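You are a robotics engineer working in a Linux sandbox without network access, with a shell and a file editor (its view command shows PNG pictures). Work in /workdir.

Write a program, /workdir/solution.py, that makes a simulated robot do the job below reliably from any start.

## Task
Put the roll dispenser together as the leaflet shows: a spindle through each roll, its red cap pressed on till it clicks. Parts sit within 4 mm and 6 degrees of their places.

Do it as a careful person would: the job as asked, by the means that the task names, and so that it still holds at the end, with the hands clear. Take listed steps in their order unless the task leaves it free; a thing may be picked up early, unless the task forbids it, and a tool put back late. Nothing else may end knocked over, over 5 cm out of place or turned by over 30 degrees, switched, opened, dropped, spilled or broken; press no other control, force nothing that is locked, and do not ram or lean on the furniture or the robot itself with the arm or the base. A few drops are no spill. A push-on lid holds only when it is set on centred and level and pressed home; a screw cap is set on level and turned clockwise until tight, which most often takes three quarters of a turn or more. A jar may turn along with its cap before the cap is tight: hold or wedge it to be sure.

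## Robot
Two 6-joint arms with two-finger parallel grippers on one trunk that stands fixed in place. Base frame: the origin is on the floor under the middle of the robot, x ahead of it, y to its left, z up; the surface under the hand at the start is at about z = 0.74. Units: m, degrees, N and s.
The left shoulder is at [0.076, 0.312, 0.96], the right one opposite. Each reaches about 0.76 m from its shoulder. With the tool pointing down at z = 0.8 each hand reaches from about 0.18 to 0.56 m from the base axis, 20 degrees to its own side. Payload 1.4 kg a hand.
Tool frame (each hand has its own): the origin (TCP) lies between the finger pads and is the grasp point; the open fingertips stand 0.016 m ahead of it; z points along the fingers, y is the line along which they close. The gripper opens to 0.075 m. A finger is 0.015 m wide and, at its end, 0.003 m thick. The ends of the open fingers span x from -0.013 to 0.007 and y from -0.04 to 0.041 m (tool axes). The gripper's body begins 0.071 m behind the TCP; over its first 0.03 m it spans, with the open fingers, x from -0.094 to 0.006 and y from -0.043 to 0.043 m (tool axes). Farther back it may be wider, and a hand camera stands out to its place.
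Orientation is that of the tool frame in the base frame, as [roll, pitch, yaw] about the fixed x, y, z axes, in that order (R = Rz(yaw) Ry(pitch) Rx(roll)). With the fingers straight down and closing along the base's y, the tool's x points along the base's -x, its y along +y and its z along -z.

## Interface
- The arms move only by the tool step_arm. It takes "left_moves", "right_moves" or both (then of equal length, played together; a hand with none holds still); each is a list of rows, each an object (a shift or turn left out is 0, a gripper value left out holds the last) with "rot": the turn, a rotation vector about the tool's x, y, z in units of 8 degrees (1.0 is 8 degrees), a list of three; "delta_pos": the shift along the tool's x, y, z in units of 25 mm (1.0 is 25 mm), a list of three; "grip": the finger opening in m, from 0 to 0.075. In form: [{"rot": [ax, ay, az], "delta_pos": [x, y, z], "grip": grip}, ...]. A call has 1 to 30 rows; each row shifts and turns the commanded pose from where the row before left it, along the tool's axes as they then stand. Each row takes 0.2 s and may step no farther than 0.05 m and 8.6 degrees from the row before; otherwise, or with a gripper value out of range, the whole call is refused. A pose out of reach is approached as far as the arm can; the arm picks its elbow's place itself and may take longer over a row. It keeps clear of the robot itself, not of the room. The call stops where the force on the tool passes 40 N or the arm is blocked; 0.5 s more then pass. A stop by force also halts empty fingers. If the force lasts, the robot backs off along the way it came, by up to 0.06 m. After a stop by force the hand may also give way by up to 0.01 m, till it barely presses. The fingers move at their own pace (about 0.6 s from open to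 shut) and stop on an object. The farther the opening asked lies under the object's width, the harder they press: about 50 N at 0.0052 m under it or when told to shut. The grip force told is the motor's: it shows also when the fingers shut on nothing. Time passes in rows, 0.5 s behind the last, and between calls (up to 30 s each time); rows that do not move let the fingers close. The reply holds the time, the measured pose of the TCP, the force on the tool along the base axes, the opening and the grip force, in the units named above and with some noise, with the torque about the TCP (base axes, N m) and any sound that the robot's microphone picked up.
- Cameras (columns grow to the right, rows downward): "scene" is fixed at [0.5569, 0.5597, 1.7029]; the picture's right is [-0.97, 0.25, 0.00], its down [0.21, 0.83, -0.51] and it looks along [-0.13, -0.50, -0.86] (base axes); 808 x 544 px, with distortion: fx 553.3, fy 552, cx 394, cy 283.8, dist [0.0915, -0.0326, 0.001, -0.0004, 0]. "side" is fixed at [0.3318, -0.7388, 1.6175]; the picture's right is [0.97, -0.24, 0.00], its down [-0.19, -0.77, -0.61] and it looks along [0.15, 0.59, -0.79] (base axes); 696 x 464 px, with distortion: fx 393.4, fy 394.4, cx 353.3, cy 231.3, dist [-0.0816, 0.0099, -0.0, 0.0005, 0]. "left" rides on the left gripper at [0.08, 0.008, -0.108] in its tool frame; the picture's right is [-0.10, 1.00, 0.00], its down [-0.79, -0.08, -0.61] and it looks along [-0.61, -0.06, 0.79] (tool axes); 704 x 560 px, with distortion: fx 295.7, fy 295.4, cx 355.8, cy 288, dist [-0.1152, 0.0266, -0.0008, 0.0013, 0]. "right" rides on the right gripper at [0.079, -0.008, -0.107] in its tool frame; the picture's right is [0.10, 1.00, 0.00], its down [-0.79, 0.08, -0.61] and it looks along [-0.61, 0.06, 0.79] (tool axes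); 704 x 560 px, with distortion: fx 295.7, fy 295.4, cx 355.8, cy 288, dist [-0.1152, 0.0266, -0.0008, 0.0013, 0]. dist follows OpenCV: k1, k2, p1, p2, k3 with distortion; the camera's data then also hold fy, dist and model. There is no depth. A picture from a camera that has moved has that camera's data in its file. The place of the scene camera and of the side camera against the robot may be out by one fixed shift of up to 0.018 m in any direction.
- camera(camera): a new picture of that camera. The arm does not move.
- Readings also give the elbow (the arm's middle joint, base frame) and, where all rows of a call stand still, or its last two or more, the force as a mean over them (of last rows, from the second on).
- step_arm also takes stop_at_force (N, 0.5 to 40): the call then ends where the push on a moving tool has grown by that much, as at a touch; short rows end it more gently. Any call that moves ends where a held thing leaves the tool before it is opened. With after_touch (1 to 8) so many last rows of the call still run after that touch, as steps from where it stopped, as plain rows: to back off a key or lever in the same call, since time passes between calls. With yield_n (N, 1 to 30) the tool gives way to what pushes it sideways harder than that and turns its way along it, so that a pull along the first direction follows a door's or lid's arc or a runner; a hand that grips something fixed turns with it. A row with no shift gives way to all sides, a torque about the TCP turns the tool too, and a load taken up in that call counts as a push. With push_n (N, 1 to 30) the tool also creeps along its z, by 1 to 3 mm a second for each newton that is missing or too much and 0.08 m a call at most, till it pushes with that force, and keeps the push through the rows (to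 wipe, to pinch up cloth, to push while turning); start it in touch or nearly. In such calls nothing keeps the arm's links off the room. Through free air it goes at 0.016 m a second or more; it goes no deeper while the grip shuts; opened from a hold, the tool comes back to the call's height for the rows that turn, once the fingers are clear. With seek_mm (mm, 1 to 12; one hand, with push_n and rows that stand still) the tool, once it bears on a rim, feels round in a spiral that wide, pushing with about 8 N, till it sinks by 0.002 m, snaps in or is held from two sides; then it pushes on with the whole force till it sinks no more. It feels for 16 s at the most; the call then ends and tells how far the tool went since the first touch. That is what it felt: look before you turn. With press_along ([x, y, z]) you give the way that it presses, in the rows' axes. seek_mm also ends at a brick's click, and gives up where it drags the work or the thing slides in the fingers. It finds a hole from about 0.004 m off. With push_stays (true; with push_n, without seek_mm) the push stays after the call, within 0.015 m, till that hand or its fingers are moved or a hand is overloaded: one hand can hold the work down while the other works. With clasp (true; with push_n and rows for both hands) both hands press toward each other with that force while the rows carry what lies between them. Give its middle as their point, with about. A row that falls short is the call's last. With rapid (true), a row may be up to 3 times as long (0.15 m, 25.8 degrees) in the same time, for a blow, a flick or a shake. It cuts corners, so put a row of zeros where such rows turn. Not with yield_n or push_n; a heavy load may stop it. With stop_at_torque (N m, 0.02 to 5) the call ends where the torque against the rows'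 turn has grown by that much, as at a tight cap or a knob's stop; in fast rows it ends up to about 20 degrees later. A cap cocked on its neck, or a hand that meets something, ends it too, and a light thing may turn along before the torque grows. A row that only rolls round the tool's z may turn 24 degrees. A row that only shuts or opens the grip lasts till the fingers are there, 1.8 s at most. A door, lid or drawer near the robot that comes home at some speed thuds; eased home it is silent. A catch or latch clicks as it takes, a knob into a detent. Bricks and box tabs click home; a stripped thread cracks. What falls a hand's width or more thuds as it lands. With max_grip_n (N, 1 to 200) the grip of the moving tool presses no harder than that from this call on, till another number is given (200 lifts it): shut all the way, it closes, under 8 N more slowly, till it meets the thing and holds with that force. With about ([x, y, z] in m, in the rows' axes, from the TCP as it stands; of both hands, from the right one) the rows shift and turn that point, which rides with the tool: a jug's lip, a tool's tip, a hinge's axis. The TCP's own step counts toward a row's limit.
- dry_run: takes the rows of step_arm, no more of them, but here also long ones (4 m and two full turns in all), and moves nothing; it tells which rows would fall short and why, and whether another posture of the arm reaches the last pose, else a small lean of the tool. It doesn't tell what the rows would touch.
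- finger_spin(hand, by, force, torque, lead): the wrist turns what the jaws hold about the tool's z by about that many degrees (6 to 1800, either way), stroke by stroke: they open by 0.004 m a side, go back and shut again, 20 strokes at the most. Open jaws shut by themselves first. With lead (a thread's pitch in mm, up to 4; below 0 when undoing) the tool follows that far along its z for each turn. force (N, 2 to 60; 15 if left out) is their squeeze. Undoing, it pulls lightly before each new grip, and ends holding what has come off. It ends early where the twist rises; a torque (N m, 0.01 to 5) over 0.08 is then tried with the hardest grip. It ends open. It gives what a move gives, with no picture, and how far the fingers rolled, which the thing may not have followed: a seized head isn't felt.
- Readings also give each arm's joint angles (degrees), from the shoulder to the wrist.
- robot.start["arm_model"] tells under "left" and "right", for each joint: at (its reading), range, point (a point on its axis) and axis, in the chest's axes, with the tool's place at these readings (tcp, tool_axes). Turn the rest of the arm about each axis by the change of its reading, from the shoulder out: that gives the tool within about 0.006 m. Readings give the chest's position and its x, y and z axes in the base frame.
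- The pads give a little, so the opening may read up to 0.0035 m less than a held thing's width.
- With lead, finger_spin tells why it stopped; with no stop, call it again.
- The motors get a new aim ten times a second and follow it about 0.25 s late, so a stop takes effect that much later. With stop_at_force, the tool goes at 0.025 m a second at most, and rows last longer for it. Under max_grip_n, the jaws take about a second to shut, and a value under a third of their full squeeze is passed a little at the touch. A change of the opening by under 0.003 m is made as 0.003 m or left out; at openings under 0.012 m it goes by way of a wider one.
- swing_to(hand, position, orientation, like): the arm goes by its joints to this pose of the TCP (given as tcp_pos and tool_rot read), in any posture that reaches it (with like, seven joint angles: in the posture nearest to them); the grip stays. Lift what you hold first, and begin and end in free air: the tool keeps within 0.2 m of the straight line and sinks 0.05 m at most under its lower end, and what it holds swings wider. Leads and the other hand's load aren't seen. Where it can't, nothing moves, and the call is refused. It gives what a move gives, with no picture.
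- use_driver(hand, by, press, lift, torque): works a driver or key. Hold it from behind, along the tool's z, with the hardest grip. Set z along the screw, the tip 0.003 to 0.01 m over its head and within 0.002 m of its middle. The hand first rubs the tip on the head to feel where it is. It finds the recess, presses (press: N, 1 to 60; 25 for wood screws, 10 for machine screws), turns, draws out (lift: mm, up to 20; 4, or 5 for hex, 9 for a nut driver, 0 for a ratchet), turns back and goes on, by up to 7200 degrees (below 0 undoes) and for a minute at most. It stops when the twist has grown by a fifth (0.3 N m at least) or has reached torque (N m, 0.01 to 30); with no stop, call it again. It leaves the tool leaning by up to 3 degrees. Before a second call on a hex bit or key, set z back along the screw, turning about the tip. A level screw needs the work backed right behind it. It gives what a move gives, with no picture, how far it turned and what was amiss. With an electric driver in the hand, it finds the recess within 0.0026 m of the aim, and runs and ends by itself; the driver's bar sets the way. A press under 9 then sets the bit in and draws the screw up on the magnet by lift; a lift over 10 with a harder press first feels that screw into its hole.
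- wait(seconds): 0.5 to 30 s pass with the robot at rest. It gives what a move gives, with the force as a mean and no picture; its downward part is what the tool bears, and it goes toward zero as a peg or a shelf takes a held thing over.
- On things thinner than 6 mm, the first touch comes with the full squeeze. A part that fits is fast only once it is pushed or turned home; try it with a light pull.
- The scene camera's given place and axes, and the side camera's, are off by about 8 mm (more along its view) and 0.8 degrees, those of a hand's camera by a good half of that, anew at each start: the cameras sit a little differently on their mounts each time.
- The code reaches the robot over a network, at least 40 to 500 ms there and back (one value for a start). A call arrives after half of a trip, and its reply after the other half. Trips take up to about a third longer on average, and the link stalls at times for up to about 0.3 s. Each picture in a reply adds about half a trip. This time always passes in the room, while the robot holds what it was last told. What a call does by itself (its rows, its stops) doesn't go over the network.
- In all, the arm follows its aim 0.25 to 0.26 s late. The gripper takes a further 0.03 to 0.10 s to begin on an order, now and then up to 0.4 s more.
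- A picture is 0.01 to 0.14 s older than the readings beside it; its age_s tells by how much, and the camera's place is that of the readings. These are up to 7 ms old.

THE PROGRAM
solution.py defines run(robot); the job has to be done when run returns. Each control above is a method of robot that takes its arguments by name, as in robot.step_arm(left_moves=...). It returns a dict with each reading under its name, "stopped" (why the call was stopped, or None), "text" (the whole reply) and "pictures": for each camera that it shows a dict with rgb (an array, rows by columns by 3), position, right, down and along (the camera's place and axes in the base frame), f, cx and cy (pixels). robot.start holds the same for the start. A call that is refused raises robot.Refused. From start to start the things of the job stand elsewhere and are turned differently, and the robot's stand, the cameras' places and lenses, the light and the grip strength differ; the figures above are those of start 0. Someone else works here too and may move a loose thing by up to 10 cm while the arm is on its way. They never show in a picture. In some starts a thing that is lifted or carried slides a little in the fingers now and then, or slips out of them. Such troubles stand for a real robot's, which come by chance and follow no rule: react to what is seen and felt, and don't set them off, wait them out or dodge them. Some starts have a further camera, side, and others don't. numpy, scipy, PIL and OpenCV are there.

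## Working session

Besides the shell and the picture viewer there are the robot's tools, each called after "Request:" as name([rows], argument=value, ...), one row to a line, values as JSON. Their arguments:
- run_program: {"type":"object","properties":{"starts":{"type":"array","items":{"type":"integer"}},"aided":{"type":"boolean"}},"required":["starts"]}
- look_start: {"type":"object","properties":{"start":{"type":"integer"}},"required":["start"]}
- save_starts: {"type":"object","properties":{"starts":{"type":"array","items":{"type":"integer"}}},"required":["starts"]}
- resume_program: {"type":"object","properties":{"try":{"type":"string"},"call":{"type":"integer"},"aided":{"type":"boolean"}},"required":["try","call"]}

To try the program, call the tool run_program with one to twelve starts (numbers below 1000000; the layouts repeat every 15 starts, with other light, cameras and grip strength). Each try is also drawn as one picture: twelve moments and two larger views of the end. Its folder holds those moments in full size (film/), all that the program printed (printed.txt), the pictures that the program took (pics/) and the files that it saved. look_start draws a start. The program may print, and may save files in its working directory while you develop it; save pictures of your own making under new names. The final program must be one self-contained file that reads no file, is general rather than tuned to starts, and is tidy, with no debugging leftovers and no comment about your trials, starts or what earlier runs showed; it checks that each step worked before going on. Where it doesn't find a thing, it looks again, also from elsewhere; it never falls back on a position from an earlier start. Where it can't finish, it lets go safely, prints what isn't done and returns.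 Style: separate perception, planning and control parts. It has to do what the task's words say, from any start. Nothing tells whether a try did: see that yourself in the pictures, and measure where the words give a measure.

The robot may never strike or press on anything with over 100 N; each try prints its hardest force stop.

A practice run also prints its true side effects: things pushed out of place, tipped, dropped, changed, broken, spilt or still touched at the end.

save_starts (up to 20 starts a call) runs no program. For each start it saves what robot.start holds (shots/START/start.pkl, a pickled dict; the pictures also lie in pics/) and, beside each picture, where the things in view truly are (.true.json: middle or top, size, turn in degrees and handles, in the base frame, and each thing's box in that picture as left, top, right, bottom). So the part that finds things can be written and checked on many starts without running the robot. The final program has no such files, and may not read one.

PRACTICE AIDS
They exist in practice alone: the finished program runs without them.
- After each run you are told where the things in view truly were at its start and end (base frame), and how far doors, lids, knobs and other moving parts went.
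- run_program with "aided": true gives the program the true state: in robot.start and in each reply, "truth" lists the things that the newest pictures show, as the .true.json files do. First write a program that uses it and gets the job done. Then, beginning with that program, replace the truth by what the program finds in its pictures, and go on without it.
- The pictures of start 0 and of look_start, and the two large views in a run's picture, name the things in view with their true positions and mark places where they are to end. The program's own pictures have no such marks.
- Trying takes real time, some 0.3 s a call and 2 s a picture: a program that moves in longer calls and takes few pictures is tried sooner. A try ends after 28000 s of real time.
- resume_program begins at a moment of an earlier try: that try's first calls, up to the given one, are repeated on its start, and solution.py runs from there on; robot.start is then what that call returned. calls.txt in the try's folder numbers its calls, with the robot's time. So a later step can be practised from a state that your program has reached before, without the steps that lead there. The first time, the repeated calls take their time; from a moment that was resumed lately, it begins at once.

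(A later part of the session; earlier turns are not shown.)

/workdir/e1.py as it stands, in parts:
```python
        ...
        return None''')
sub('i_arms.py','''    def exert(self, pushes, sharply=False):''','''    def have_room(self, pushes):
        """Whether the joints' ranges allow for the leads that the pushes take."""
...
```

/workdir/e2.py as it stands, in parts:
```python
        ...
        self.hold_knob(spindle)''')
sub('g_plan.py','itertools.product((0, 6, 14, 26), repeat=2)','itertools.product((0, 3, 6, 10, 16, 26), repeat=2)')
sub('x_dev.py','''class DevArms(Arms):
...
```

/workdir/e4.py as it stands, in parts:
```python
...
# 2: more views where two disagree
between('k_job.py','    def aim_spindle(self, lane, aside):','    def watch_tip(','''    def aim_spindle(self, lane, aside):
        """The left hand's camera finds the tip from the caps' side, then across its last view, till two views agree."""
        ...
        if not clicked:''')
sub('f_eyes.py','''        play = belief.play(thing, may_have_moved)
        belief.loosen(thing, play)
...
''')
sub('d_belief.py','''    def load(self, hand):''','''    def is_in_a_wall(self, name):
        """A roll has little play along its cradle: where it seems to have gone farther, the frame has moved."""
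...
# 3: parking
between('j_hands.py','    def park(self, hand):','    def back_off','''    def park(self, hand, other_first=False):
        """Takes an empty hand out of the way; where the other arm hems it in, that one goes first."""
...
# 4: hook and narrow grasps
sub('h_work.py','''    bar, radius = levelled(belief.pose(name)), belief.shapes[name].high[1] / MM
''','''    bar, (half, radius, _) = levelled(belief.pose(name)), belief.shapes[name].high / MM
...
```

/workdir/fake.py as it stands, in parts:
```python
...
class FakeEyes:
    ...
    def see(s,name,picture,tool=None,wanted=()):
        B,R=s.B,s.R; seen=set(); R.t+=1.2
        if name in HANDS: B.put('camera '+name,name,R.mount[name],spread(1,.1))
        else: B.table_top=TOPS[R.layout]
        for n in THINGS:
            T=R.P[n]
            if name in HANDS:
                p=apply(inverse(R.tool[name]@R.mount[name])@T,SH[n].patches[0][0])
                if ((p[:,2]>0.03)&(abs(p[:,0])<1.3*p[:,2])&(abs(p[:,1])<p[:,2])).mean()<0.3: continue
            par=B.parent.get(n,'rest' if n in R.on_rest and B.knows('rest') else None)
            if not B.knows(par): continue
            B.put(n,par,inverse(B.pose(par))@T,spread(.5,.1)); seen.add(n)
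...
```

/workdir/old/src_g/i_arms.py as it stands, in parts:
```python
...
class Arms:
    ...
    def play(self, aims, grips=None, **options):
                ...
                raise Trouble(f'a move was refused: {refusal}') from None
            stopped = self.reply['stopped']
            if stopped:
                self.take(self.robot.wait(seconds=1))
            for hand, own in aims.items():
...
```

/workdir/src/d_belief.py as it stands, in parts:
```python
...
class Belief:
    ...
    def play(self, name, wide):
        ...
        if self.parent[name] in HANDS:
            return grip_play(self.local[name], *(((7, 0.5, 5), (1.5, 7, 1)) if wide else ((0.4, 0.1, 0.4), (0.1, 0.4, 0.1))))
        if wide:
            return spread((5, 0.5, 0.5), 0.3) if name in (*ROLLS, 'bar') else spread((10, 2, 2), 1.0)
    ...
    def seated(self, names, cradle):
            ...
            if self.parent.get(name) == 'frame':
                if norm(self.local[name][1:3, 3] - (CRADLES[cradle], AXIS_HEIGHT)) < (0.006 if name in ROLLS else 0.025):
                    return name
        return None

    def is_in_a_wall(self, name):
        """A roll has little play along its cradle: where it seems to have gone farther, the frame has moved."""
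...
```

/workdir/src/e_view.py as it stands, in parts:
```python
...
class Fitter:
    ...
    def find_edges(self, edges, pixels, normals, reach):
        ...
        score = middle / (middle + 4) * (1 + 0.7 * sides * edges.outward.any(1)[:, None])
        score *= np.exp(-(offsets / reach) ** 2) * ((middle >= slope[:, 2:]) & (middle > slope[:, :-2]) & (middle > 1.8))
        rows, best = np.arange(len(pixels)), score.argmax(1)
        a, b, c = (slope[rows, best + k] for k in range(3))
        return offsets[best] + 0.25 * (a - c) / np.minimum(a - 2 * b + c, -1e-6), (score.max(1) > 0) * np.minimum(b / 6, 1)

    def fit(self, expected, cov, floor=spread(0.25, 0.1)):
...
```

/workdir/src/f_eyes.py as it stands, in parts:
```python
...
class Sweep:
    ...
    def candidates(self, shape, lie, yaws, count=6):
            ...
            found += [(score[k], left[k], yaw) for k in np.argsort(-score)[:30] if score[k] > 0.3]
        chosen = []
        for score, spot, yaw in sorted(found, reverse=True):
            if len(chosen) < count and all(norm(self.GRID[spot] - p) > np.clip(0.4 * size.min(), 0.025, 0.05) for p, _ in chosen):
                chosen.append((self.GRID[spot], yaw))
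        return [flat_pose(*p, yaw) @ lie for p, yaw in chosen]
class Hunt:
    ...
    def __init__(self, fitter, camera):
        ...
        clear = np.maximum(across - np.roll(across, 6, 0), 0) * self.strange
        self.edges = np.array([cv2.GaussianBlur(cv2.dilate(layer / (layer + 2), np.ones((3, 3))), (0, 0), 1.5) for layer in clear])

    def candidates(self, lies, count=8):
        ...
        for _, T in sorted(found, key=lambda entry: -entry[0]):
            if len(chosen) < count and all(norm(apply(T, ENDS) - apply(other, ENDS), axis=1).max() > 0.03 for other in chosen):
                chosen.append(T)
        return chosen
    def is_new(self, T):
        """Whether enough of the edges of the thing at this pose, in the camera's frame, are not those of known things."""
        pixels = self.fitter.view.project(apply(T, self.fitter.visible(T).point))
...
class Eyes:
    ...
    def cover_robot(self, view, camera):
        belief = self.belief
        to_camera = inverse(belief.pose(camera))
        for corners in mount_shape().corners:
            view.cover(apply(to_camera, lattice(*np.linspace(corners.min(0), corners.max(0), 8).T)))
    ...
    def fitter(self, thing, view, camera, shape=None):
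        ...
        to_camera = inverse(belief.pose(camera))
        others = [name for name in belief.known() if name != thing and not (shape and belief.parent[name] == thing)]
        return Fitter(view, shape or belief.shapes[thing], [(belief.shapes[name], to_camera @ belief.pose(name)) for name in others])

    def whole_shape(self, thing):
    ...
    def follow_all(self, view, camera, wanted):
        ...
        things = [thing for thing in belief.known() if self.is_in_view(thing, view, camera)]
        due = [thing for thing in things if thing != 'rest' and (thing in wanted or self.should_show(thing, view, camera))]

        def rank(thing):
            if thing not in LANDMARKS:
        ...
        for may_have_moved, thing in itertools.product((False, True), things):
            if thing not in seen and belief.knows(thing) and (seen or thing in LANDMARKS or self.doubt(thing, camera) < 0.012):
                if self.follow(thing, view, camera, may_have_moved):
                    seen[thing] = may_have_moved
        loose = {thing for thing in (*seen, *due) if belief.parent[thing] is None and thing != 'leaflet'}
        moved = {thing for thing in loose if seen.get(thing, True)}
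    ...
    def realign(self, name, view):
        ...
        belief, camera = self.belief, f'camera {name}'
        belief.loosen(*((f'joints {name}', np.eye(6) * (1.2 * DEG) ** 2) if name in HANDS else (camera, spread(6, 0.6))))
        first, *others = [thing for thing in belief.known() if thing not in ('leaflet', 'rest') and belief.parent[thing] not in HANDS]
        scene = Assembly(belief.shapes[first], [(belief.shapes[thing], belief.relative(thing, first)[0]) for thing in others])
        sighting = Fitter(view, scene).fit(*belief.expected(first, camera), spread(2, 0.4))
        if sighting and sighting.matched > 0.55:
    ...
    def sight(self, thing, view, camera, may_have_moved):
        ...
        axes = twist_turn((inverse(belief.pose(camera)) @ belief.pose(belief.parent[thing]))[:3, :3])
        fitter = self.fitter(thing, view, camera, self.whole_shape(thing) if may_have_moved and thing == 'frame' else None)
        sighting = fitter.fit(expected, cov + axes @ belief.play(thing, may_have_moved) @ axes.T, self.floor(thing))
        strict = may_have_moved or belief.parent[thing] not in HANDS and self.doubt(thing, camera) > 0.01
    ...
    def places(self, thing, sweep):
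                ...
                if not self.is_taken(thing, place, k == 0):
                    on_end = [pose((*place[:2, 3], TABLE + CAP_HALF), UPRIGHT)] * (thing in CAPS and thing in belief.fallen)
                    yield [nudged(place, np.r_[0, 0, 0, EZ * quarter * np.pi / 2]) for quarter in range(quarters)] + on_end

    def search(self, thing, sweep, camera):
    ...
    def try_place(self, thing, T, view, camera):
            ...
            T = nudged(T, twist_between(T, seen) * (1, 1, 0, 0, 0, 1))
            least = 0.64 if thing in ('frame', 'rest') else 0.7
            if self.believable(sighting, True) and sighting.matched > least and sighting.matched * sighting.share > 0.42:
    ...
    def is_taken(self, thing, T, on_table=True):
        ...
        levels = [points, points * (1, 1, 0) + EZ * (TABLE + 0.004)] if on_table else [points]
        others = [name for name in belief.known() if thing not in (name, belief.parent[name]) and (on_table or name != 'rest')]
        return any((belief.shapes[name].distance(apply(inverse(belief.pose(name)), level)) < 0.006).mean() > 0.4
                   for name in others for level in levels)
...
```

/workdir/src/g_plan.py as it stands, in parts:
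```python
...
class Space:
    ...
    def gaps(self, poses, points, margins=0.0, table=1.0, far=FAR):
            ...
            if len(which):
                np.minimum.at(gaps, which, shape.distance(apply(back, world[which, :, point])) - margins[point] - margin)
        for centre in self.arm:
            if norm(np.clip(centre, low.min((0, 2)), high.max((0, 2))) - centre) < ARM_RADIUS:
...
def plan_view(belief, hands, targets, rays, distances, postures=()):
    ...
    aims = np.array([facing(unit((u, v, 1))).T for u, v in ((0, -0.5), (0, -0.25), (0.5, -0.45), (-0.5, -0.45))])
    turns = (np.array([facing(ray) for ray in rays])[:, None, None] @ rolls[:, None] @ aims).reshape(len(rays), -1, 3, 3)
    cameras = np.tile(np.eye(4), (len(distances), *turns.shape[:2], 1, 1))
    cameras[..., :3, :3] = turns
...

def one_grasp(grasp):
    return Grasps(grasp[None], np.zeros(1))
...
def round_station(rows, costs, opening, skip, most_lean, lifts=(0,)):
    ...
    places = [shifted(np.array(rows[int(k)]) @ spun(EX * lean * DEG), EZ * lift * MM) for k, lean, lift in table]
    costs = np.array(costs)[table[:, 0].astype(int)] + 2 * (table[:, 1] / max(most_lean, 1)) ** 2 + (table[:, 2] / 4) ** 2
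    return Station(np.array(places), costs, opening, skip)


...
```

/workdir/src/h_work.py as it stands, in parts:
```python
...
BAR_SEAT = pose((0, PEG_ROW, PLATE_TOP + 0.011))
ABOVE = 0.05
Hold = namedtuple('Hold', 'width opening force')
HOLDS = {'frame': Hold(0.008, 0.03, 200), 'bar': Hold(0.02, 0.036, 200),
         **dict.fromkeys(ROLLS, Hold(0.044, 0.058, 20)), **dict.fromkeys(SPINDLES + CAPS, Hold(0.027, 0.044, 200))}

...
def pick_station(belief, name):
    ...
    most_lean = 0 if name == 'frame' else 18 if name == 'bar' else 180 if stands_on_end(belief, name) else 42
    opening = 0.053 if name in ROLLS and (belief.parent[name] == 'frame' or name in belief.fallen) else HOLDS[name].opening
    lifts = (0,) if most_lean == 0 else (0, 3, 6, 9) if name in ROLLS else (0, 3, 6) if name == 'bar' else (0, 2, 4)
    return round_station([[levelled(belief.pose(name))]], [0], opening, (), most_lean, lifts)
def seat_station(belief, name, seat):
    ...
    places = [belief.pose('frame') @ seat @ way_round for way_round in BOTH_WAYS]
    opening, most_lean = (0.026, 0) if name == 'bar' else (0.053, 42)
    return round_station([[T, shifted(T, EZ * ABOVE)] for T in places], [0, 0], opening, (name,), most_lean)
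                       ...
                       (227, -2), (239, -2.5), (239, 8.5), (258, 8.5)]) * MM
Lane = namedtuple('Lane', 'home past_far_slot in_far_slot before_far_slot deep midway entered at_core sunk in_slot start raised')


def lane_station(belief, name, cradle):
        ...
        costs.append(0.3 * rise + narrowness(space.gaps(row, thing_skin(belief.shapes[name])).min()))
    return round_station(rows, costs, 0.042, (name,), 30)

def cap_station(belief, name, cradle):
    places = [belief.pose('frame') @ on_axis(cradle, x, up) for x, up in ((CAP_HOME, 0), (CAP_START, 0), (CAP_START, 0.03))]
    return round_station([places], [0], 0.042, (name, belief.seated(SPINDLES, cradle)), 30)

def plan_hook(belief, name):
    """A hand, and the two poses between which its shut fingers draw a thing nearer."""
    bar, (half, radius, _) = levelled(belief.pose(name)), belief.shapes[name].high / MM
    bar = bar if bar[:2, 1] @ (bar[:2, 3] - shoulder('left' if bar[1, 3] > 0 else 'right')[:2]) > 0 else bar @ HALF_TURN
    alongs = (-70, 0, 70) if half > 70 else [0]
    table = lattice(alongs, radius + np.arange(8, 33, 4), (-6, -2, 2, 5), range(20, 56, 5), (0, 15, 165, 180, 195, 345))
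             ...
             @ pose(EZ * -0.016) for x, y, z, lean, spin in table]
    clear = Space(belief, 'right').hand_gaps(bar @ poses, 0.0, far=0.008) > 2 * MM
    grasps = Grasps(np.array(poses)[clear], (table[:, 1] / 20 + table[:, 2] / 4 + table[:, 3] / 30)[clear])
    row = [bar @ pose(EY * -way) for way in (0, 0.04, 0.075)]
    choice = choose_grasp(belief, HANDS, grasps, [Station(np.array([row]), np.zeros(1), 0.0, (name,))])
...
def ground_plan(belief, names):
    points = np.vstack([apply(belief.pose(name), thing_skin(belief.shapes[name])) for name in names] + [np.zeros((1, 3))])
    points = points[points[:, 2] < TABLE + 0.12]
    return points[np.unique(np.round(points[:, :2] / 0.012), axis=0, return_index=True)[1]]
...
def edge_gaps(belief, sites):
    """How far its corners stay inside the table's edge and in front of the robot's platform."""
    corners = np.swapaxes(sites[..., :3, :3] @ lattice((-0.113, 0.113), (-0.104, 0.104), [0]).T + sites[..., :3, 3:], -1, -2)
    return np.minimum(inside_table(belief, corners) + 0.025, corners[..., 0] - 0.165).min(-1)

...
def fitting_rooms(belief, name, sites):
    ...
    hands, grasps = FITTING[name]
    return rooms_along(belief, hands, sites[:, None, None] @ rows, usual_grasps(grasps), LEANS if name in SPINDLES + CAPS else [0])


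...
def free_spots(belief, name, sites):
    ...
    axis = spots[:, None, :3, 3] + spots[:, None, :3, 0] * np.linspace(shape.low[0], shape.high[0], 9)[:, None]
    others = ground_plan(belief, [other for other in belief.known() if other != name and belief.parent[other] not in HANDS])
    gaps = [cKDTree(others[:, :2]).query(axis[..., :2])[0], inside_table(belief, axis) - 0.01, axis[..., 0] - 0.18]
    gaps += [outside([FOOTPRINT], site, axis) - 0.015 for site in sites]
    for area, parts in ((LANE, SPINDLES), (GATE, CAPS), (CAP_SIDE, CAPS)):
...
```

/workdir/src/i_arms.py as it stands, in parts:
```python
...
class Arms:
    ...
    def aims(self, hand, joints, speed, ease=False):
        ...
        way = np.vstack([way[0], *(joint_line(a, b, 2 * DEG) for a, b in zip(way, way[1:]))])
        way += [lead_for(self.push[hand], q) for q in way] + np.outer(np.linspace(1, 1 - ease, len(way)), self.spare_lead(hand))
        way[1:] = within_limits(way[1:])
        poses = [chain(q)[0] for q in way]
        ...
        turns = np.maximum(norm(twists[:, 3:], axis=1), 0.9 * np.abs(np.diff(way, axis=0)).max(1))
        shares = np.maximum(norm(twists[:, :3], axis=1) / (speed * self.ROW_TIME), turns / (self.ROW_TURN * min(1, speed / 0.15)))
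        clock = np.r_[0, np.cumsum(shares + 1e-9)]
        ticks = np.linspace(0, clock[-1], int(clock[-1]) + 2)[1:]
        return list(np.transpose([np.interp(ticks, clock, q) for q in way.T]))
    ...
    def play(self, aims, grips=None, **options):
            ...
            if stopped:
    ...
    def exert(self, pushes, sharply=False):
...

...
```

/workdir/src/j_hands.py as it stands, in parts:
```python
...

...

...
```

```bash
cd /workdir && cat > e5.py <<'EOF'
from ed import *
f='d_belief.py'
sub(f,'''            return grip_play(self.local[name], *(((7, 0.5, 5), (1.5, 7, 1)) if wide else ((0.4, 0.1, 0.4), (0.1, 0.4, 0.1))))
''','''            shift, angle = ((7, 0.5, 5), (1.5, 7, 1)) if wide else ((0.4, 0.1, 0.4), (0.1, 0.4, 0.1))
            return grip_play(self.local[name], shift, angle)
''')
sub(f,'''                if norm(self.local[name][1:3, 3] - (CRADLES[cradle], AXIS_HEIGHT)) < (0.006 if name in ROLLS else 0.025):
''','''                off_axis = norm(self.local[name][1:3, 3] - (CRADLES[cradle], AXIS_HEIGHT))
                if off_axis < (0.006 if name in ROLLS else 0.025):
''')
f='e_view.py'
sub(f,'''        score *= np.exp(-(offsets / reach) ** 2) * ((middle >= slope[:, 2:]) & (middle > slope[:, :-2]) & (middle > 1.8))
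''','''        peaks = (middle >= slope[:, 2:]) & (middle > slope[:, :-2]) & (middle > 1.8)
        score *= np.exp(-(offsets / reach) ** 2) * peaks
''')
sub(f,'''        return offsets[best] + 0.25 * (a - c) / np.minimum(a - 2 * b + c, -1e-6), (score.max(1) > 0) * np.minimum(b / 6, 1)
''','''        fraction = 0.25 * (a - c) / np.minimum(a - 2 * b + c, -1e-6)
        return offsets[best] + fraction, (score.max(1) > 0) * np.minimum(b / 6, 1)
''')
f='f_eyes.py'
sub(f,'''        chosen = []
        for score, spot, yaw in sorted(found, reverse=True):
            if len(chosen) < count and all(norm(self.GRID[spot] - p) > np.clip(0.4 * size.min(), 0.025, 0.05) for p, _ in chosen):
''','''        chosen, apart = [], np.clip(0.4 * size.min(), 0.025, 0.05)
        for _, spot, yaw in sorted(found, reverse=True):
            if len(chosen) < count and all(norm(self.GRID[spot] - p) > apart for p, _ in chosen):
''')
sub(f,'''        self.edges = np.array([cv2.GaussianBlur(cv2.dilate(layer / (layer + 2), np.ones((3, 3))), (0, 0), 1.5) for layer in clear])
''','''        widened = [cv2.dilate(layer / (layer + 2), np.ones((3, 3))) for layer in clear]
        self.edges = np.array([cv2.GaussianBlur(layer, (0, 0), 1.5) for layer in widened])
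''')
sub(f,'''            if len(chosen) < count and all(norm(apply(T, ENDS) - apply(other, ENDS), axis=1).max() > 0.03 for other in chosen):
''','''            apart = [norm(apply(T, ENDS) - apply(other, ENDS), axis=1).max() for other in chosen]
            if len(chosen) < count and min(apart, default=1) > 0.03:
''')
sub(f,'Whether enough of the edges of the thing at this pose, in the camera\'s frame, are not those of known things.',"Whether enough edges of the thing at this pose, in the camera's frame, are not those of known things.")
sub(f,'''        return Fitter(view, shape or belief.shapes[thing], [(belief.shapes[name], to_camera @ belief.pose(name)) for name in others])
''','''        others = [(belief.shapes[name], to_camera @ belief.pose(name)) for name in others]
        return Fitter(view, shape or belief.shapes[thing], others)
''')
sub(f,'''        due = [thing for thing in things if thing != 'rest' and (thing in wanted or self.should_show(thing, view, camera))]
''','''        due = [thing for thing in things
               if thing != 'rest' and (thing in wanted or self.should_show(thing, view, camera))]
''')
sub(f,'''            if thing not in seen and belief.knows(thing) and (seen or thing in LANDMARKS or self.doubt(thing, camera) < 0.012):
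                if self.follow(thing, view, camera, may_have_moved):
                    seen[thing] = may_have_moved
''','''            if thing not in seen and belief.knows(thing):
                unmistakable = seen or thing in LANDMARKS or self.doubt(thing, camera) < 0.012
                if unmistakable and self.follow(thing, view, camera, may_have_moved):
                    seen[thing] = may_have_moved
''')
between(f,"        belief.loosen(*((f'joints {name}'","        sighting = Fitter(view, scene)",'''        if name in HANDS:
            belief.loosen(f'joints {name}', np.eye(6) * (1.2 * DEG) ** 2)
        else:
            belief.loosen(camera, spread(6, 0.6))
        first, *others = [thing for thing in belief.known()
                          if thing not in ('leaflet', 'rest') and belief.parent[thing] not in HANDS]
        parts = [(belief.shapes[thing], belief.relative(thing, first)[0]) for thing in others]
        scene = Assembly(belief.shapes[first], parts)
''')
sub(f,'''        fitter = self.fitter(thing, view, camera, self.whole_shape(thing) if may_have_moved and thing == 'frame' else None)
''','''        shape = self.whole_shape(thing) if may_have_moved and thing == 'frame' else None
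        fitter = self.fitter(thing, view, camera, shape)
''')
sub(f,'''                    on_end = [pose((*place[:2, 3], TABLE + CAP_HALF), UPRIGHT)] * (thing in CAPS and thing in belief.fallen)
                    yield [nudged(place, np.r_[0, 0, 0, EZ * quarter * np.pi / 2]) for quarter in range(quarters)] + on_end
''','''                    group = [nudged(place, np.r_[0, 0, 0, EZ * quarter * np.pi / 2]) for quarter in range(quarters)]
                    if thing in CAPS and thing in belief.fallen:
                        group.append(pose((*place[:2, 3], TABLE + CAP_HALF), UPRIGHT))
                    yield group
''')
between(f,"            least = 0.64 if thing in ('frame', 'rest') else 0.7","        return None\n\n    def hunt",'''            good = sighting.matched > (0.64 if thing in ('frame', 'rest') else 0.7)
            if self.believable(sighting, True) and good and sighting.matched * sighting.share > 0.42:
                whole = thing not in ('rest', *SPINDLES) or fitter.shows_patch(sighting.pose, 1)
                on_table = T[2, 3] < stance(thing)[2, 3] + 0.005
                return (sighting, T) if whole and not self.is_taken(thing, seen, on_table) else None
''')
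sub(f,'''        others = [name for name in belief.known() if thing not in (name, belief.parent[name]) and (on_table or name != 'rest')]
''','''        others = [name for name in belief.known()
                  if thing not in (name, belief.parent[name]) and (on_table or name != 'rest')]
''')
f='g_plan.py'
sub(f,'''                np.minimum.at(gaps, which, shape.distance(apply(back, world[which, :, point])) - margins[point] - margin)
''','''                distances = shape.distance(apply(back, world[which, :, point]))
                np.minimum.at(gaps, which, distances - margins[point] - margin)
''')
sub(f,'''    turns = (np.array([facing(ray) for ray in rays])[:, None, None] @ rolls[:, None] @ aims).reshape(len(rays), -1, 3, 3)
''','''    turns = np.array([facing(ray) for ray in rays])[:, None, None] @ rolls[:, None] @ aims
    turns = turns.reshape(len(rays), -1, 3, 3)
''')
sub(f,'''    costs = np.array(costs)[table[:, 0].astype(int)] + 2 * (table[:, 1] / max(most_lean, 1)) ** 2 + (table[:, 2] / 4) ** 2
    return Station(np.array(places), costs, opening, skip)
''','''    extra = 2 * (table[:, 1] / max(most_lean, 1)) ** 2 + (table[:, 2] / 4) ** 2
    return Station(np.array(places), np.array(costs)[table[:, 0].astype(int)] + extra, opening, skip)
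''')
sub(f,'''def one_grasp(grasp):''','''def any_grasp(belief, hands, grasps, stations):
    """The same, with leeway where there is no grasp without it."""
    return choose_grasp(belief, hands, grasps, stations) or choose_grasp(belief, hands, grasps, stations, leeway=True)


def one_grasp(grasp):''')
f='h_work.py'
sub(f,'''    opening = 0.053 if name in ROLLS and (belief.parent[name] == 'frame' or name in belief.fallen) else HOLDS[name].opening
''','''    cramped = name in ROLLS and (belief.parent[name] == 'frame' or name in belief.fallen)
    opening = ROLL_RELEASE if cramped else HOLDS[name].opening
''')
sub(f,'ABOVE = 0.05\n','ABOVE = 0.05\n# How far the fingers open where a part sits among the others on the frame.\nROLL_RELEASE, END_RELEASE, BAR_RELEASE = 0.053, 0.042, 0.026\n')
sub(f,"(0.026, 0) if name == 'bar' else (0.053, 42)","(BAR_RELEASE, 0) if name == 'bar' else (ROLL_RELEASE, 42)")
sub(f,"round_station(rows, costs, 0.042,","round_station(rows, costs, END_RELEASE,")
sub(f,"round_station([places], [0], 0.042,","round_station([places], [0], END_RELEASE,")
sub(f,'''Lane = namedtuple('Lane', 'home past_far_slot in_far_slot before_far_slot deep midway entered at_core sunk in_slot start raised')
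''','''Lane = namedtuple('Lane', 'home past_far_slot in_far_slot before_far_slot deep midway '
                          'entered at_core sunk in_slot start raised')
''')
sub(f,'''    places = [belief.pose('frame') @ on_axis(cradle, x, up) for x, up in ((CAP_HOME, 0), (CAP_START, 0), (CAP_START, 0.03))]
''','''    stops = (CAP_HOME, 0), (CAP_START, 0), (CAP_START, 0.03)
    places = [belief.pose('frame') @ on_axis(cradle, x, up) for x, up in stops]
''')
sub(f,'''    points = np.vstack([apply(belief.pose(name), thing_skin(belief.shapes[name])) for name in names] + [np.zeros((1, 3))])
''','''    skins = [apply(belief.pose(name), thing_skin(belief.shapes[name])) for name in names]
    points = np.vstack([*skins, np.zeros((1, 3))])
''')
sub(f,'''    corners = np.swapaxes(sites[..., :3, :3] @ lattice((-0.113, 0.113), (-0.104, 0.104), [0]).T + sites[..., :3, 3:], -1, -2)
''','''    corners = lattice((-1, 1), (-1, 1), [0]) * (*FOOTPRINT[1], 0)
    corners = np.swapaxes(sites[..., :3, :3] @ corners.T + sites[..., :3, 3:], -1, -2)
''')
sub(f,'''    return rooms_along(belief, hands, sites[:, None, None] @ rows, usual_grasps(grasps), LEANS if name in SPINDLES + CAPS else [0])
''','''    leans = LEANS if name in SPINDLES + CAPS else [0]
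    return rooms_along(belief, hands, sites[:, None, None] @ rows, usual_grasps(grasps), leans)
''')
sub(f,'''    others = ground_plan(belief, [other for other in belief.known() if other != name and belief.parent[other] not in HANDS])
    gaps = [cKDTree(others[:, :2]).query(axis[..., :2])[0], inside_table(belief, axis) - 0.01, axis[..., 0] - 0.18]
''','''    others = [other for other in belief.known() if other != name and belief.parent[other] not in HANDS]
    taken = cKDTree(ground_plan(belief, others)[:, :2])
    gaps = [taken.query(axis[..., :2])[0], inside_table(belief, axis) - 0.01, axis[..., 0] - 0.18]
''')
sub(f,'''    bar, (half, radius, _) = levelled(belief.pose(name)), belief.shapes[name].high / MM
    bar = bar if bar[:2, 1] @ (bar[:2, 3] - shoulder('left' if bar[1, 3] > 0 else 'right')[:2]) > 0 else bar @ HALF_TURN
''','''    T, (half, radius, _) = levelled(belief.pose(name)), belief.shapes[name].high / MM
    if T[:2, 1] @ (T[:2, 3] - shoulder('left' if T[1, 3] > 0 else 'right')[:2]) < 0:
        T = T @ HALF_TURN
''')
sub(f,"hand_gaps(bar @ poses","hand_gaps(T @ poses"); sub(f,"row = [bar @ pose(EY * -way)","row = [T @ pose(EY * -way)")
f='i_arms.py'
sub(f,'''        way += [lead_for(self.push[hand], q) for q in way] + np.outer(np.linspace(1, 1 - ease, len(way)), self.spare_lead(hand))
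''','''        spare = np.outer(np.linspace(1, 1 - ease, len(way)), self.spare_lead(hand))
        way += [lead_for(self.push[hand], q) for q in way] + spare
''')
sub(f,'''        shares = np.maximum(norm(twists[:, :3], axis=1) / (speed * self.ROW_TIME), turns / (self.ROW_TURN * min(1, speed / 0.15)))
''','''        shares = np.maximum(norm(twists[:, :3], axis=1) / (speed * self.ROW_TIME),
                            turns / (self.ROW_TURN * min(1, speed / 0.15)))
''')
sub(f,'''            stopped, short = self.reply['stopped'], [hand for hand in aims if f'{hand} hand out of reach' in self.reply['text']]
''','''            stopped = self.reply['stopped']
            short = [hand for hand in aims if f'{hand} hand out of reach' in self.reply['text']]
''')
sub(f,'''        return self.play({hand: list(np.linspace(self.aim[hand], goals[hand], count + 1)[1:]) for hand in goals}, rapid=sharply)
''','''        aims = {hand: list(np.linspace(self.aim[hand], goals[hand], count + 1)[1:]) for hand in goals}
        return self.play(aims, rapid=sharply)
''')
f='j_hands.py'
between(f,'SURVEY = [','\n\nclass Handler','''SURVEY = [(hand, pose((x, y * SIDE[hand], z), tool_turn(*np.multiply(angles, (SIDE[hand], 1, SIDE[hand])) * DEG)))
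          for hand in ('right', 'left')
          for x, y, z, *angles in ((0.36, 0.36, 0.95, 0, 10, 0), (0.40, 0.12, 0.93, -25, 20, 50))]
''')
sub(f,'Returns whether it saw the thing; a part on the frame counts as there till a picture shows its place empty.','Returns whether it saw the thing; a part on the frame counts as there till its place shows empty.')
sub(f,'''    def take(self, name, hands, grasps, targets, leeway=False):''','''    def take(self, name, hands, grasps, targets, choose=choose_grasp):''')
sub(f,'''        belief, arms = self.belief, self.arms

        def plan(last):''','''        belief = self.belief

        def plan(last):''')
sub(f,'''            return kept or choose_grasp(belief, hands, grasps, stations) or leeway and choose_grasp(belief, hands, grasps, stations, True)''','''            return kept or choose(belief, hands, grasps, stations)''')
sub(f,'''            if not choice:
                return None
            tool = pick''','''            if choice is None:
                return None
            tool = pick''')
sub(f,"lambda: [spots], leeway=True)","lambda: [spots], any_grasp)")
sub(f,"Moves a thing to a free spot that is clear of the frame's work at the sites, where it is to lie on its side.","Lays a thing on its side at a free spot that is clear of the frame's work at the sites.")
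f='k_job.py'
sub(f,'''            steps += [self.adjustment(part, cradle) for part in self.off_place(cradle, 2.5 * MM) if self.adjusted[part] < 3]
''','''            steps += self.adjustments(cradle, WELL_PLACED, most_tries=3)
''')
between(f,"        return steps + [self.adjustment(part","    def off_place",'''        return steps + [step for cradle in range(3) for step in self.adjustments(cradle, JUST_PLACED)]

''')
between(f,"    def adjustment(self","    def open_cradles",'''    def adjustments(self, cradle, limit, most_tries=np.inf):
        return [Step(f'bringing the {name} to its place', functools.partial(self.adjust, name, cradle))
                for name in self.off_place(cradle, limit) if self.adjusted[name] < most_tries]

''')
sub(f,"self.off_place(cradle, 3.2 * MM):","self.off_place(cradle, JUST_PLACED):")
sub(f,"FRAME_SHARE = 7.5\n","# How far a part may lie off its place: at first, and in the end. The part of the frame's weight that a hand bears.\nWELL_PLACED, JUST_PLACED, FRAME_SHARE = 2.5 * MM, 3.2 * MM, 7.5\n")
sub(f,'''            belief.loosen(load, grip_play(belief.local[load], np.array([1, 0.1, 0.5]) * sag, np.array([0.1, 1, 0.25]) * sag))
''','''            belief.loosen(load, sag ** 2 * grip_play(belief.local[load], (1, 0.1, 0.5), (0.1, 1, 0.25)))
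''')
sub(f,'''            blocking = [name for name in loose_things(belief) + belief.children('rest') if in_lanes(belief, frame, name)]
''','''            movable = loose_things(belief) + belief.children('rest')
            blocking = [name for name in movable if in_lanes(belief, frame, name)]
''')
between(f,"        targets = apply(belief.pose('frame'), [*apply(lane.raised","        postures =",'''        points = [*apply(lane.raised, SPINDLE_ENDS), *lattice((0, WALL), CRADLES, [AXIS_HEIGHT])]
        places = lane.home, lane.before_far_slot, lane.deep, lane.midway, lane.raised
        targets, tools = apply(belief.pose('frame'), points), [self.tool_at('right', place) for place in places]
''')
between(f,"\n        def plan(last):\n            stations = [pick_station(belief, spindle)]","        if ready is None:\n            raise Trouble('the right hand cannot",'''        ready = self.approach(spindle, lambda _: any_grasp(belief, ['right'], KNOB_GRASPS, [pick_station(belief, spindle)]))
''')
sub(f,'''        belief = self.belief
        ready = self.approach(spindle, lambda _: any_grasp(belief, ['right'], KNOB_GRASPS, [pick_station(belief, spindle)]))
''','''        belief = self.belief
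        ready = self.approach(spindle, lambda _: any_grasp(belief, *FITTING[spindle], [pick_station(belief, spindle)]))
''')
sub(f,"self.let_go(hand, 0.053 if name in ROLLS else 0.042)","self.let_go(hand, ROLL_RELEASE if name in ROLLS else END_RELEASE)")
sub(f,"let_go('right', 0.042)","let_go('right', END_RELEASE)"); sub(f,"let_go('left', 0.042)","let_go('left', END_RELEASE)")
sub(f,"self.let_go(hand, 0.026)","self.let_go(hand, BAR_RELEASE)"); sub(f,"0.012, 0.042, OPEN","0.012, END_RELEASE, OPEN")
EOF
python3 e5.py && python3 build.py && awk 'length>120{print FILENAME":"FNR": "length": "$0}' src/[a-w]_*.py | cut -c1-200; diff <(cat old/src_k/[a-w]*) <(cat src/[a-w]*) | grep -c '^>' ; grep -n "def hold_knob" -A12 src/k_job.py
```

```text
116
389:    def hold_knob(self, spindle):
390-        """The right hand holds the spindle against the push."""
391-        belief = self.belief
392-        ready = self.approach(spindle, lambda _: any_grasp(belief, *FITTING[spindle], [pick_station(belief, spindle)]))
393-        if ready is None:
394-            raise Trouble('the right hand cannot reach the knob')
395-        self.close_in(*ready, spindle)
396-        belief.loosen(spindle, spread((1, 0.7, 0.7), 0.3))
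397-
398-    def press_cap(self, name, cradle, spindle):
399-        """Returns whether the cap clicked on; the left hand has then let go of it."""
400-        belief, arms = self.belief, self.arms
401-        home, start, above = self.route_on_frame('left', cap_station(belief, name, cradle))
```

```bash
cd /workdir && ls runs/*/log.pkl | wc -l && cat > t55.py <<'EOF'
import pickle,glob,numpy as np,sys
for d in sorted(glob.glob('runs/01[1-9]_*')):
    try: f=open(d+'/log.pkl','rb')
    except: continue
    last={}; k=-1; out=[]; hands=[]
    while 1:
        try: n,kw,r=pickle.load(f)
        except EOFError: break
        k+=1; hands.append((r['left_tcp_pos'],r['right_tcp_pos']))
        if n not in('camera','start') or not r.get('truth'): continue
        for name in {t['name'] for t in r['truth']}:
            c=[np.array(t['centre']) for t in r['truth'] if t['name']==name and 'centre' in t]
            if not c: continue
            if name in('spindle','end cap'):
                if len(c)<3: continue
                if name in last:
                    k0,c0=last[name]
                    new=[p for p in c if min(np.linalg.norm(p-q) for q in c0)>0.012]; gone=[q for q in c0 if min(np.linalg.norm(p-q) for p in c)>0.012]
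                    H=np.array(hands[k0:]).reshape(-1,3)
                    for q in gone:
                        if np.linalg.norm(H-q,axis=1).min()>(0.15 if name=='spindle' else 0.04): out.append((name,k0,k,q.tolist(),[p.tolist() for p in new]))
                last[name]=k,c
            else:
                if name in last:
                    k0,c0=last[name]; H=np.array(hands[k0:]).reshape(-1,3)
                    if np.linalg.norm(c[0]-c0[0])>0.012 and np.linalg.norm(H-c0[0],axis=1).min()>(0.125 if 'frame' in name else 0.06): out.append((name,k0,k,c0[0].tolist(),c[0].tolist()))
                last[name]=k,c
    print(d,k,out,flush=True)
EOF
python3 t55.py | cut -c1-420
```

```text
45Traceback (most recent call last):
  File "/workdir/t55.py", line 9, in <module>
    k+=1; hands.append((r['left_tcp_pos'],r['right_tcp_pos']))
                        ~^^^^^^^^^^^^^^^^
KeyError: 'left_tcp_pos'
```

```bash
cd /workdir && sed -i "s/hands.append((r\['left_tcp_pos'\],r\['right_tcp_pos'\]))/hands.append((r['left_tcp_pos'],r['right_tcp_pos']) if 'left_tcp_pos' in r else hands[-1])/" t55.py && python3 t55.py | cut -c1-420
```

```text
runs/011_start15 266 []
runs/011_start16 399 []
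runs/011_start17 230 [('baking paper refill', 18, 31, [0.525, 0.208, 0.762], [0.517, 0.253, 0.762]), ('food bag refill', 94, 102, [0.442, 0.053, 0.776], [0.446, 0.201, 0.776]), ('baking paper refill', 94, 102, [0.323, 0.041, 0.776], [0.326, 0.21, 0.776]), ('dispenser frame', 94, 102, [0.366, 0.046, 0.769], [0.37, 0.203, 0.769]), ('cling film refill', 94, 102, [0.381, 0.046, 0.776], [0.385, 0.202, 0.776])]
runs/011_start18 282 [('food bag refill', 132, 140, [0.427, 0.145, 0.776], [0.405, 0.317, 0.776]), ('baking paper refill', 132, 140, [0.309, 0.136, 0.776], [0.292, 0.285, 0.776]), ('dispenser frame', 132, 140, [0.352, 0.138, 0.769], [0.333, 0.295, 0.769]), ('cling film refill', 132, 140, [0.369, 0.141, 0.776], [0.347, 0.303, 0.776])]
runs/011_start19 334 []
runs/011_start20 513 [('guide bar', 475, 481, [0.542, -0.806, 0.751], [0.538, -0.377, 0.802]), ('guide bar', 481, 486, [0.538, -0.377, 0.802], [0.55, -0.381, 0.751])]
runs/011_start23 416 [('cling film refill', 96, 98, [0.637, 0.514, 0.762], [0.618, 0.461, 0.762])]
runs/011_start25 303 [('cling film refill', 49, 55, [0.685, 0.565, 0.762], [0.557, 0.277, 0.814])]
runs/012_start30 552 [('spindle rest', 202, 206, [0.473, -0.298, 0.752], [0.483, -0.34, 0.752])]
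runs/012_start32 351 [('baking paper refill', 18, 34, [0.525, 0.208, 0.762], [0.527, 0.228, 0.762])]
runs/012_start33 402 [('guide bar', 355, 367, [0.723, -0.259, 0.751], [0.685, -0.269, 0.751])]
runs/012_start35 405 [('guide bar', 367, 374, [0.542, -0.806, 0.751], [0.534, -0.347, 0.804]), ('guide bar', 374, 379, [0.534, -0.347, 0.804], [0.548, -0.351, 0.751])]
runs/012_start36 336 []
runs/012_start40 199 [('cling film refill', 69, 76, [0.685, 0.565, 0.762], [0.554, 0.283, 0.81])]
runs/015_start31 68 []
runs/015_start38 426 []
runs/015_start41 333 []
runs/015_start42 470 [('baking paper refill', 68, 70, [0.384, 0.378, 0.762], [0.309, 0.344, 0.762])]
runs/015_start44 404 []
runs/015_start55 419 [('dispenser frame', 16, 18, [0.453, 0.291, 0.769], [0.387, 0.335, 0.769]), ('cling film refill', 52, 59, [0.685, 0.565, 0.762], [0.55, 0.28, 0.814])]
runs/016_start45 256 [('food bag refill', 65, 66, [0.508, 0.051, 0.782], [0.645, 0.121, 0.762])]
runs/016_start47 186 []
runs/016_start51 246 [('cling film refill', 94, 100, [0.343, 0.22, 0.805], [0.282, 0.222, 0.786])]
runs/016_start52 214 [('red label screen', 44, 59, [0.507, 0.825, 0.746], [0.511, 0.845, 0.746])]
runs/016_start54 216 [('end cap', 49, 61, [0.508, 0.444, 0.754], [[0.491, 0.433, 0.754]]), ('baking paper refill', 49, 61, [0.57, 0.525, 0.762], [0.553, 0.527, 0.762])]
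runs/016_start58 223 [('end cap', 32, 42, [0.44, 0.347, 0.754], [[0.444, 0.392, 0.754]]), ('spindle', 130, 140, [0.524, -0.153, 0.763], [[0.536, -0.17, 0.763]])]
runs/018_start61 496 [('end cap', 385, 403, [0.473, 0.434, 0.776], [[0.484, 0.447, 0.776], [0.54, 0.426, 0.776], [0.596, 0.405, 0.776]]), ('end cap', 385, 403, [0.53, 0.415, 0.776], [[0.484, 0.447, 0.776], [0.54, 0.426, 0.776], [0.596, 0.405, 0.776]]), ('food bag refill', 385, 403, [0.548, 0.278, 0.776], [0.555, 0.291, 0.776]), ('spindle', 385, 403, [0.432, 0.31, 0.776], [[0.495, 0.303, 0.776], [0.439, 0.324, 0.776]]
runs/018_start64 382 []
runs/018_start67 516 []
runs/018_start68 350 []
runs/018_start69 351 []
runs/018_start73 340 []
runs/019_start72 108 []
runs/019_start75 446 [('dispenser frame', 29, 31, [0.329, 0.037, 0.769], [0.41, 0.037, 0.769])]
runs/019_start78 276 []
runs/019_start86 461 [('guide bar', 410, 412, [0.6, -0.674, 0.751], [0.659, -0.69, 0.751]), ('guide bar', 412, 414, [0.659, -0.69, 0.751], [0.688, -0.698, 0.751]), ('guide bar', 414, 420, [0.688, -0.698, 0.751], [0.48, -0.597, 0.803]), ('guide bar', 420, 430, [0.48, -0.597, 0.803], [0.48, -0.597, 0.751])]
```

```bash
cd /workdir && ./fall.sh 1 | cut -c1-200 && rm -rf old/src_l && cp -r src old/src_l && python3 build.py x_dev.py
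```

```text
      1 == 0: t 516 calls 261 pics 50 compute 23 (worst 12.5) real~24 min frame [350.  40.] -84 takes 15 
      1 == 2: t 482 calls 247 pics 48 compute 16 (worst 8.3) real~23 min frame [335.  80.] -96 takes 14 {('fit_bar', 'bar', 'frame'): -0.9}
      1 == 4: t 539 calls 274 pics 54 compute 19 (worst 8.4) real~25 min frame [ 440. -160.] -90 takes 16 
      1 == 6: t 512 calls 259 pics 51 compute 17 (worst 6.3) real~24 min frame [365. 240.] -72 takes 15 {('fit_bar', 'bar', 'frame'): -0.9}
      1 == 8: t 602 calls 298 pics 59 compute 29 (worst 9.5) real~28 min frame [425. 340.] -108 takes 18 {('fit_cap', 'left', 'spindle 2'): -1.0}
      1 == 10: t 595 calls 298 pics 60 compute 19 (worst 5.8) real~28 min frame [350. 360.] -90 takes 18 
      1 == 12: t 477 calls 248 pics 48 compute 17 (worst 8.4) real~23 min frame [500. 100.] -84 takes 14 
      1 == 1: t 558 calls 283 pics 57 compute 17 (worst 6.0) real~26 min frame [470. 280.] -108 takes 17 
      1 == 3: t 562 calls 280 pics 56 compute 21 (worst 7.5) real~26 min frame [335. 140.] -96 takes 16 {('fit_bar', 'bar', 'frame'): -0.9}
      1 == 5: t 531 calls 262 pics 51 compute 24 (worst 14.2) real~25 min frame [ 380. -140.] -108 takes 15 
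      1 == 7: t 513 calls 260 pics 51 compute 19 (worst 7.9) real~24 min frame [410. 100.] -66 takes 15 
      1 == 9: t 503 calls 258 pics 51 compute 19 (worst 9.8) real~24 min frame [380. 120.] -102 takes 15 
      1 == 11: t 540 calls 269 pics 52 compute 27 (worst 12.1) real~25 min frame [ 335. -200.] -102 takes 16 {('shift', 'right', 'table'): -0.2}
      1 == 13: t 496 calls 259 pics 50 compute 19 (worst 8.3) real~24 min frame [395. 100.] -78 takes 15 {('shift', 'right', 'table'): -0.2}
      1 == 14: t 568 calls 281 pics 54 compute 26 (worst 9.8) real~26 min frame [ 500. -100.] -96 takes 16 {('fit_bar', 'bar', 'frame'): -0.7}
```

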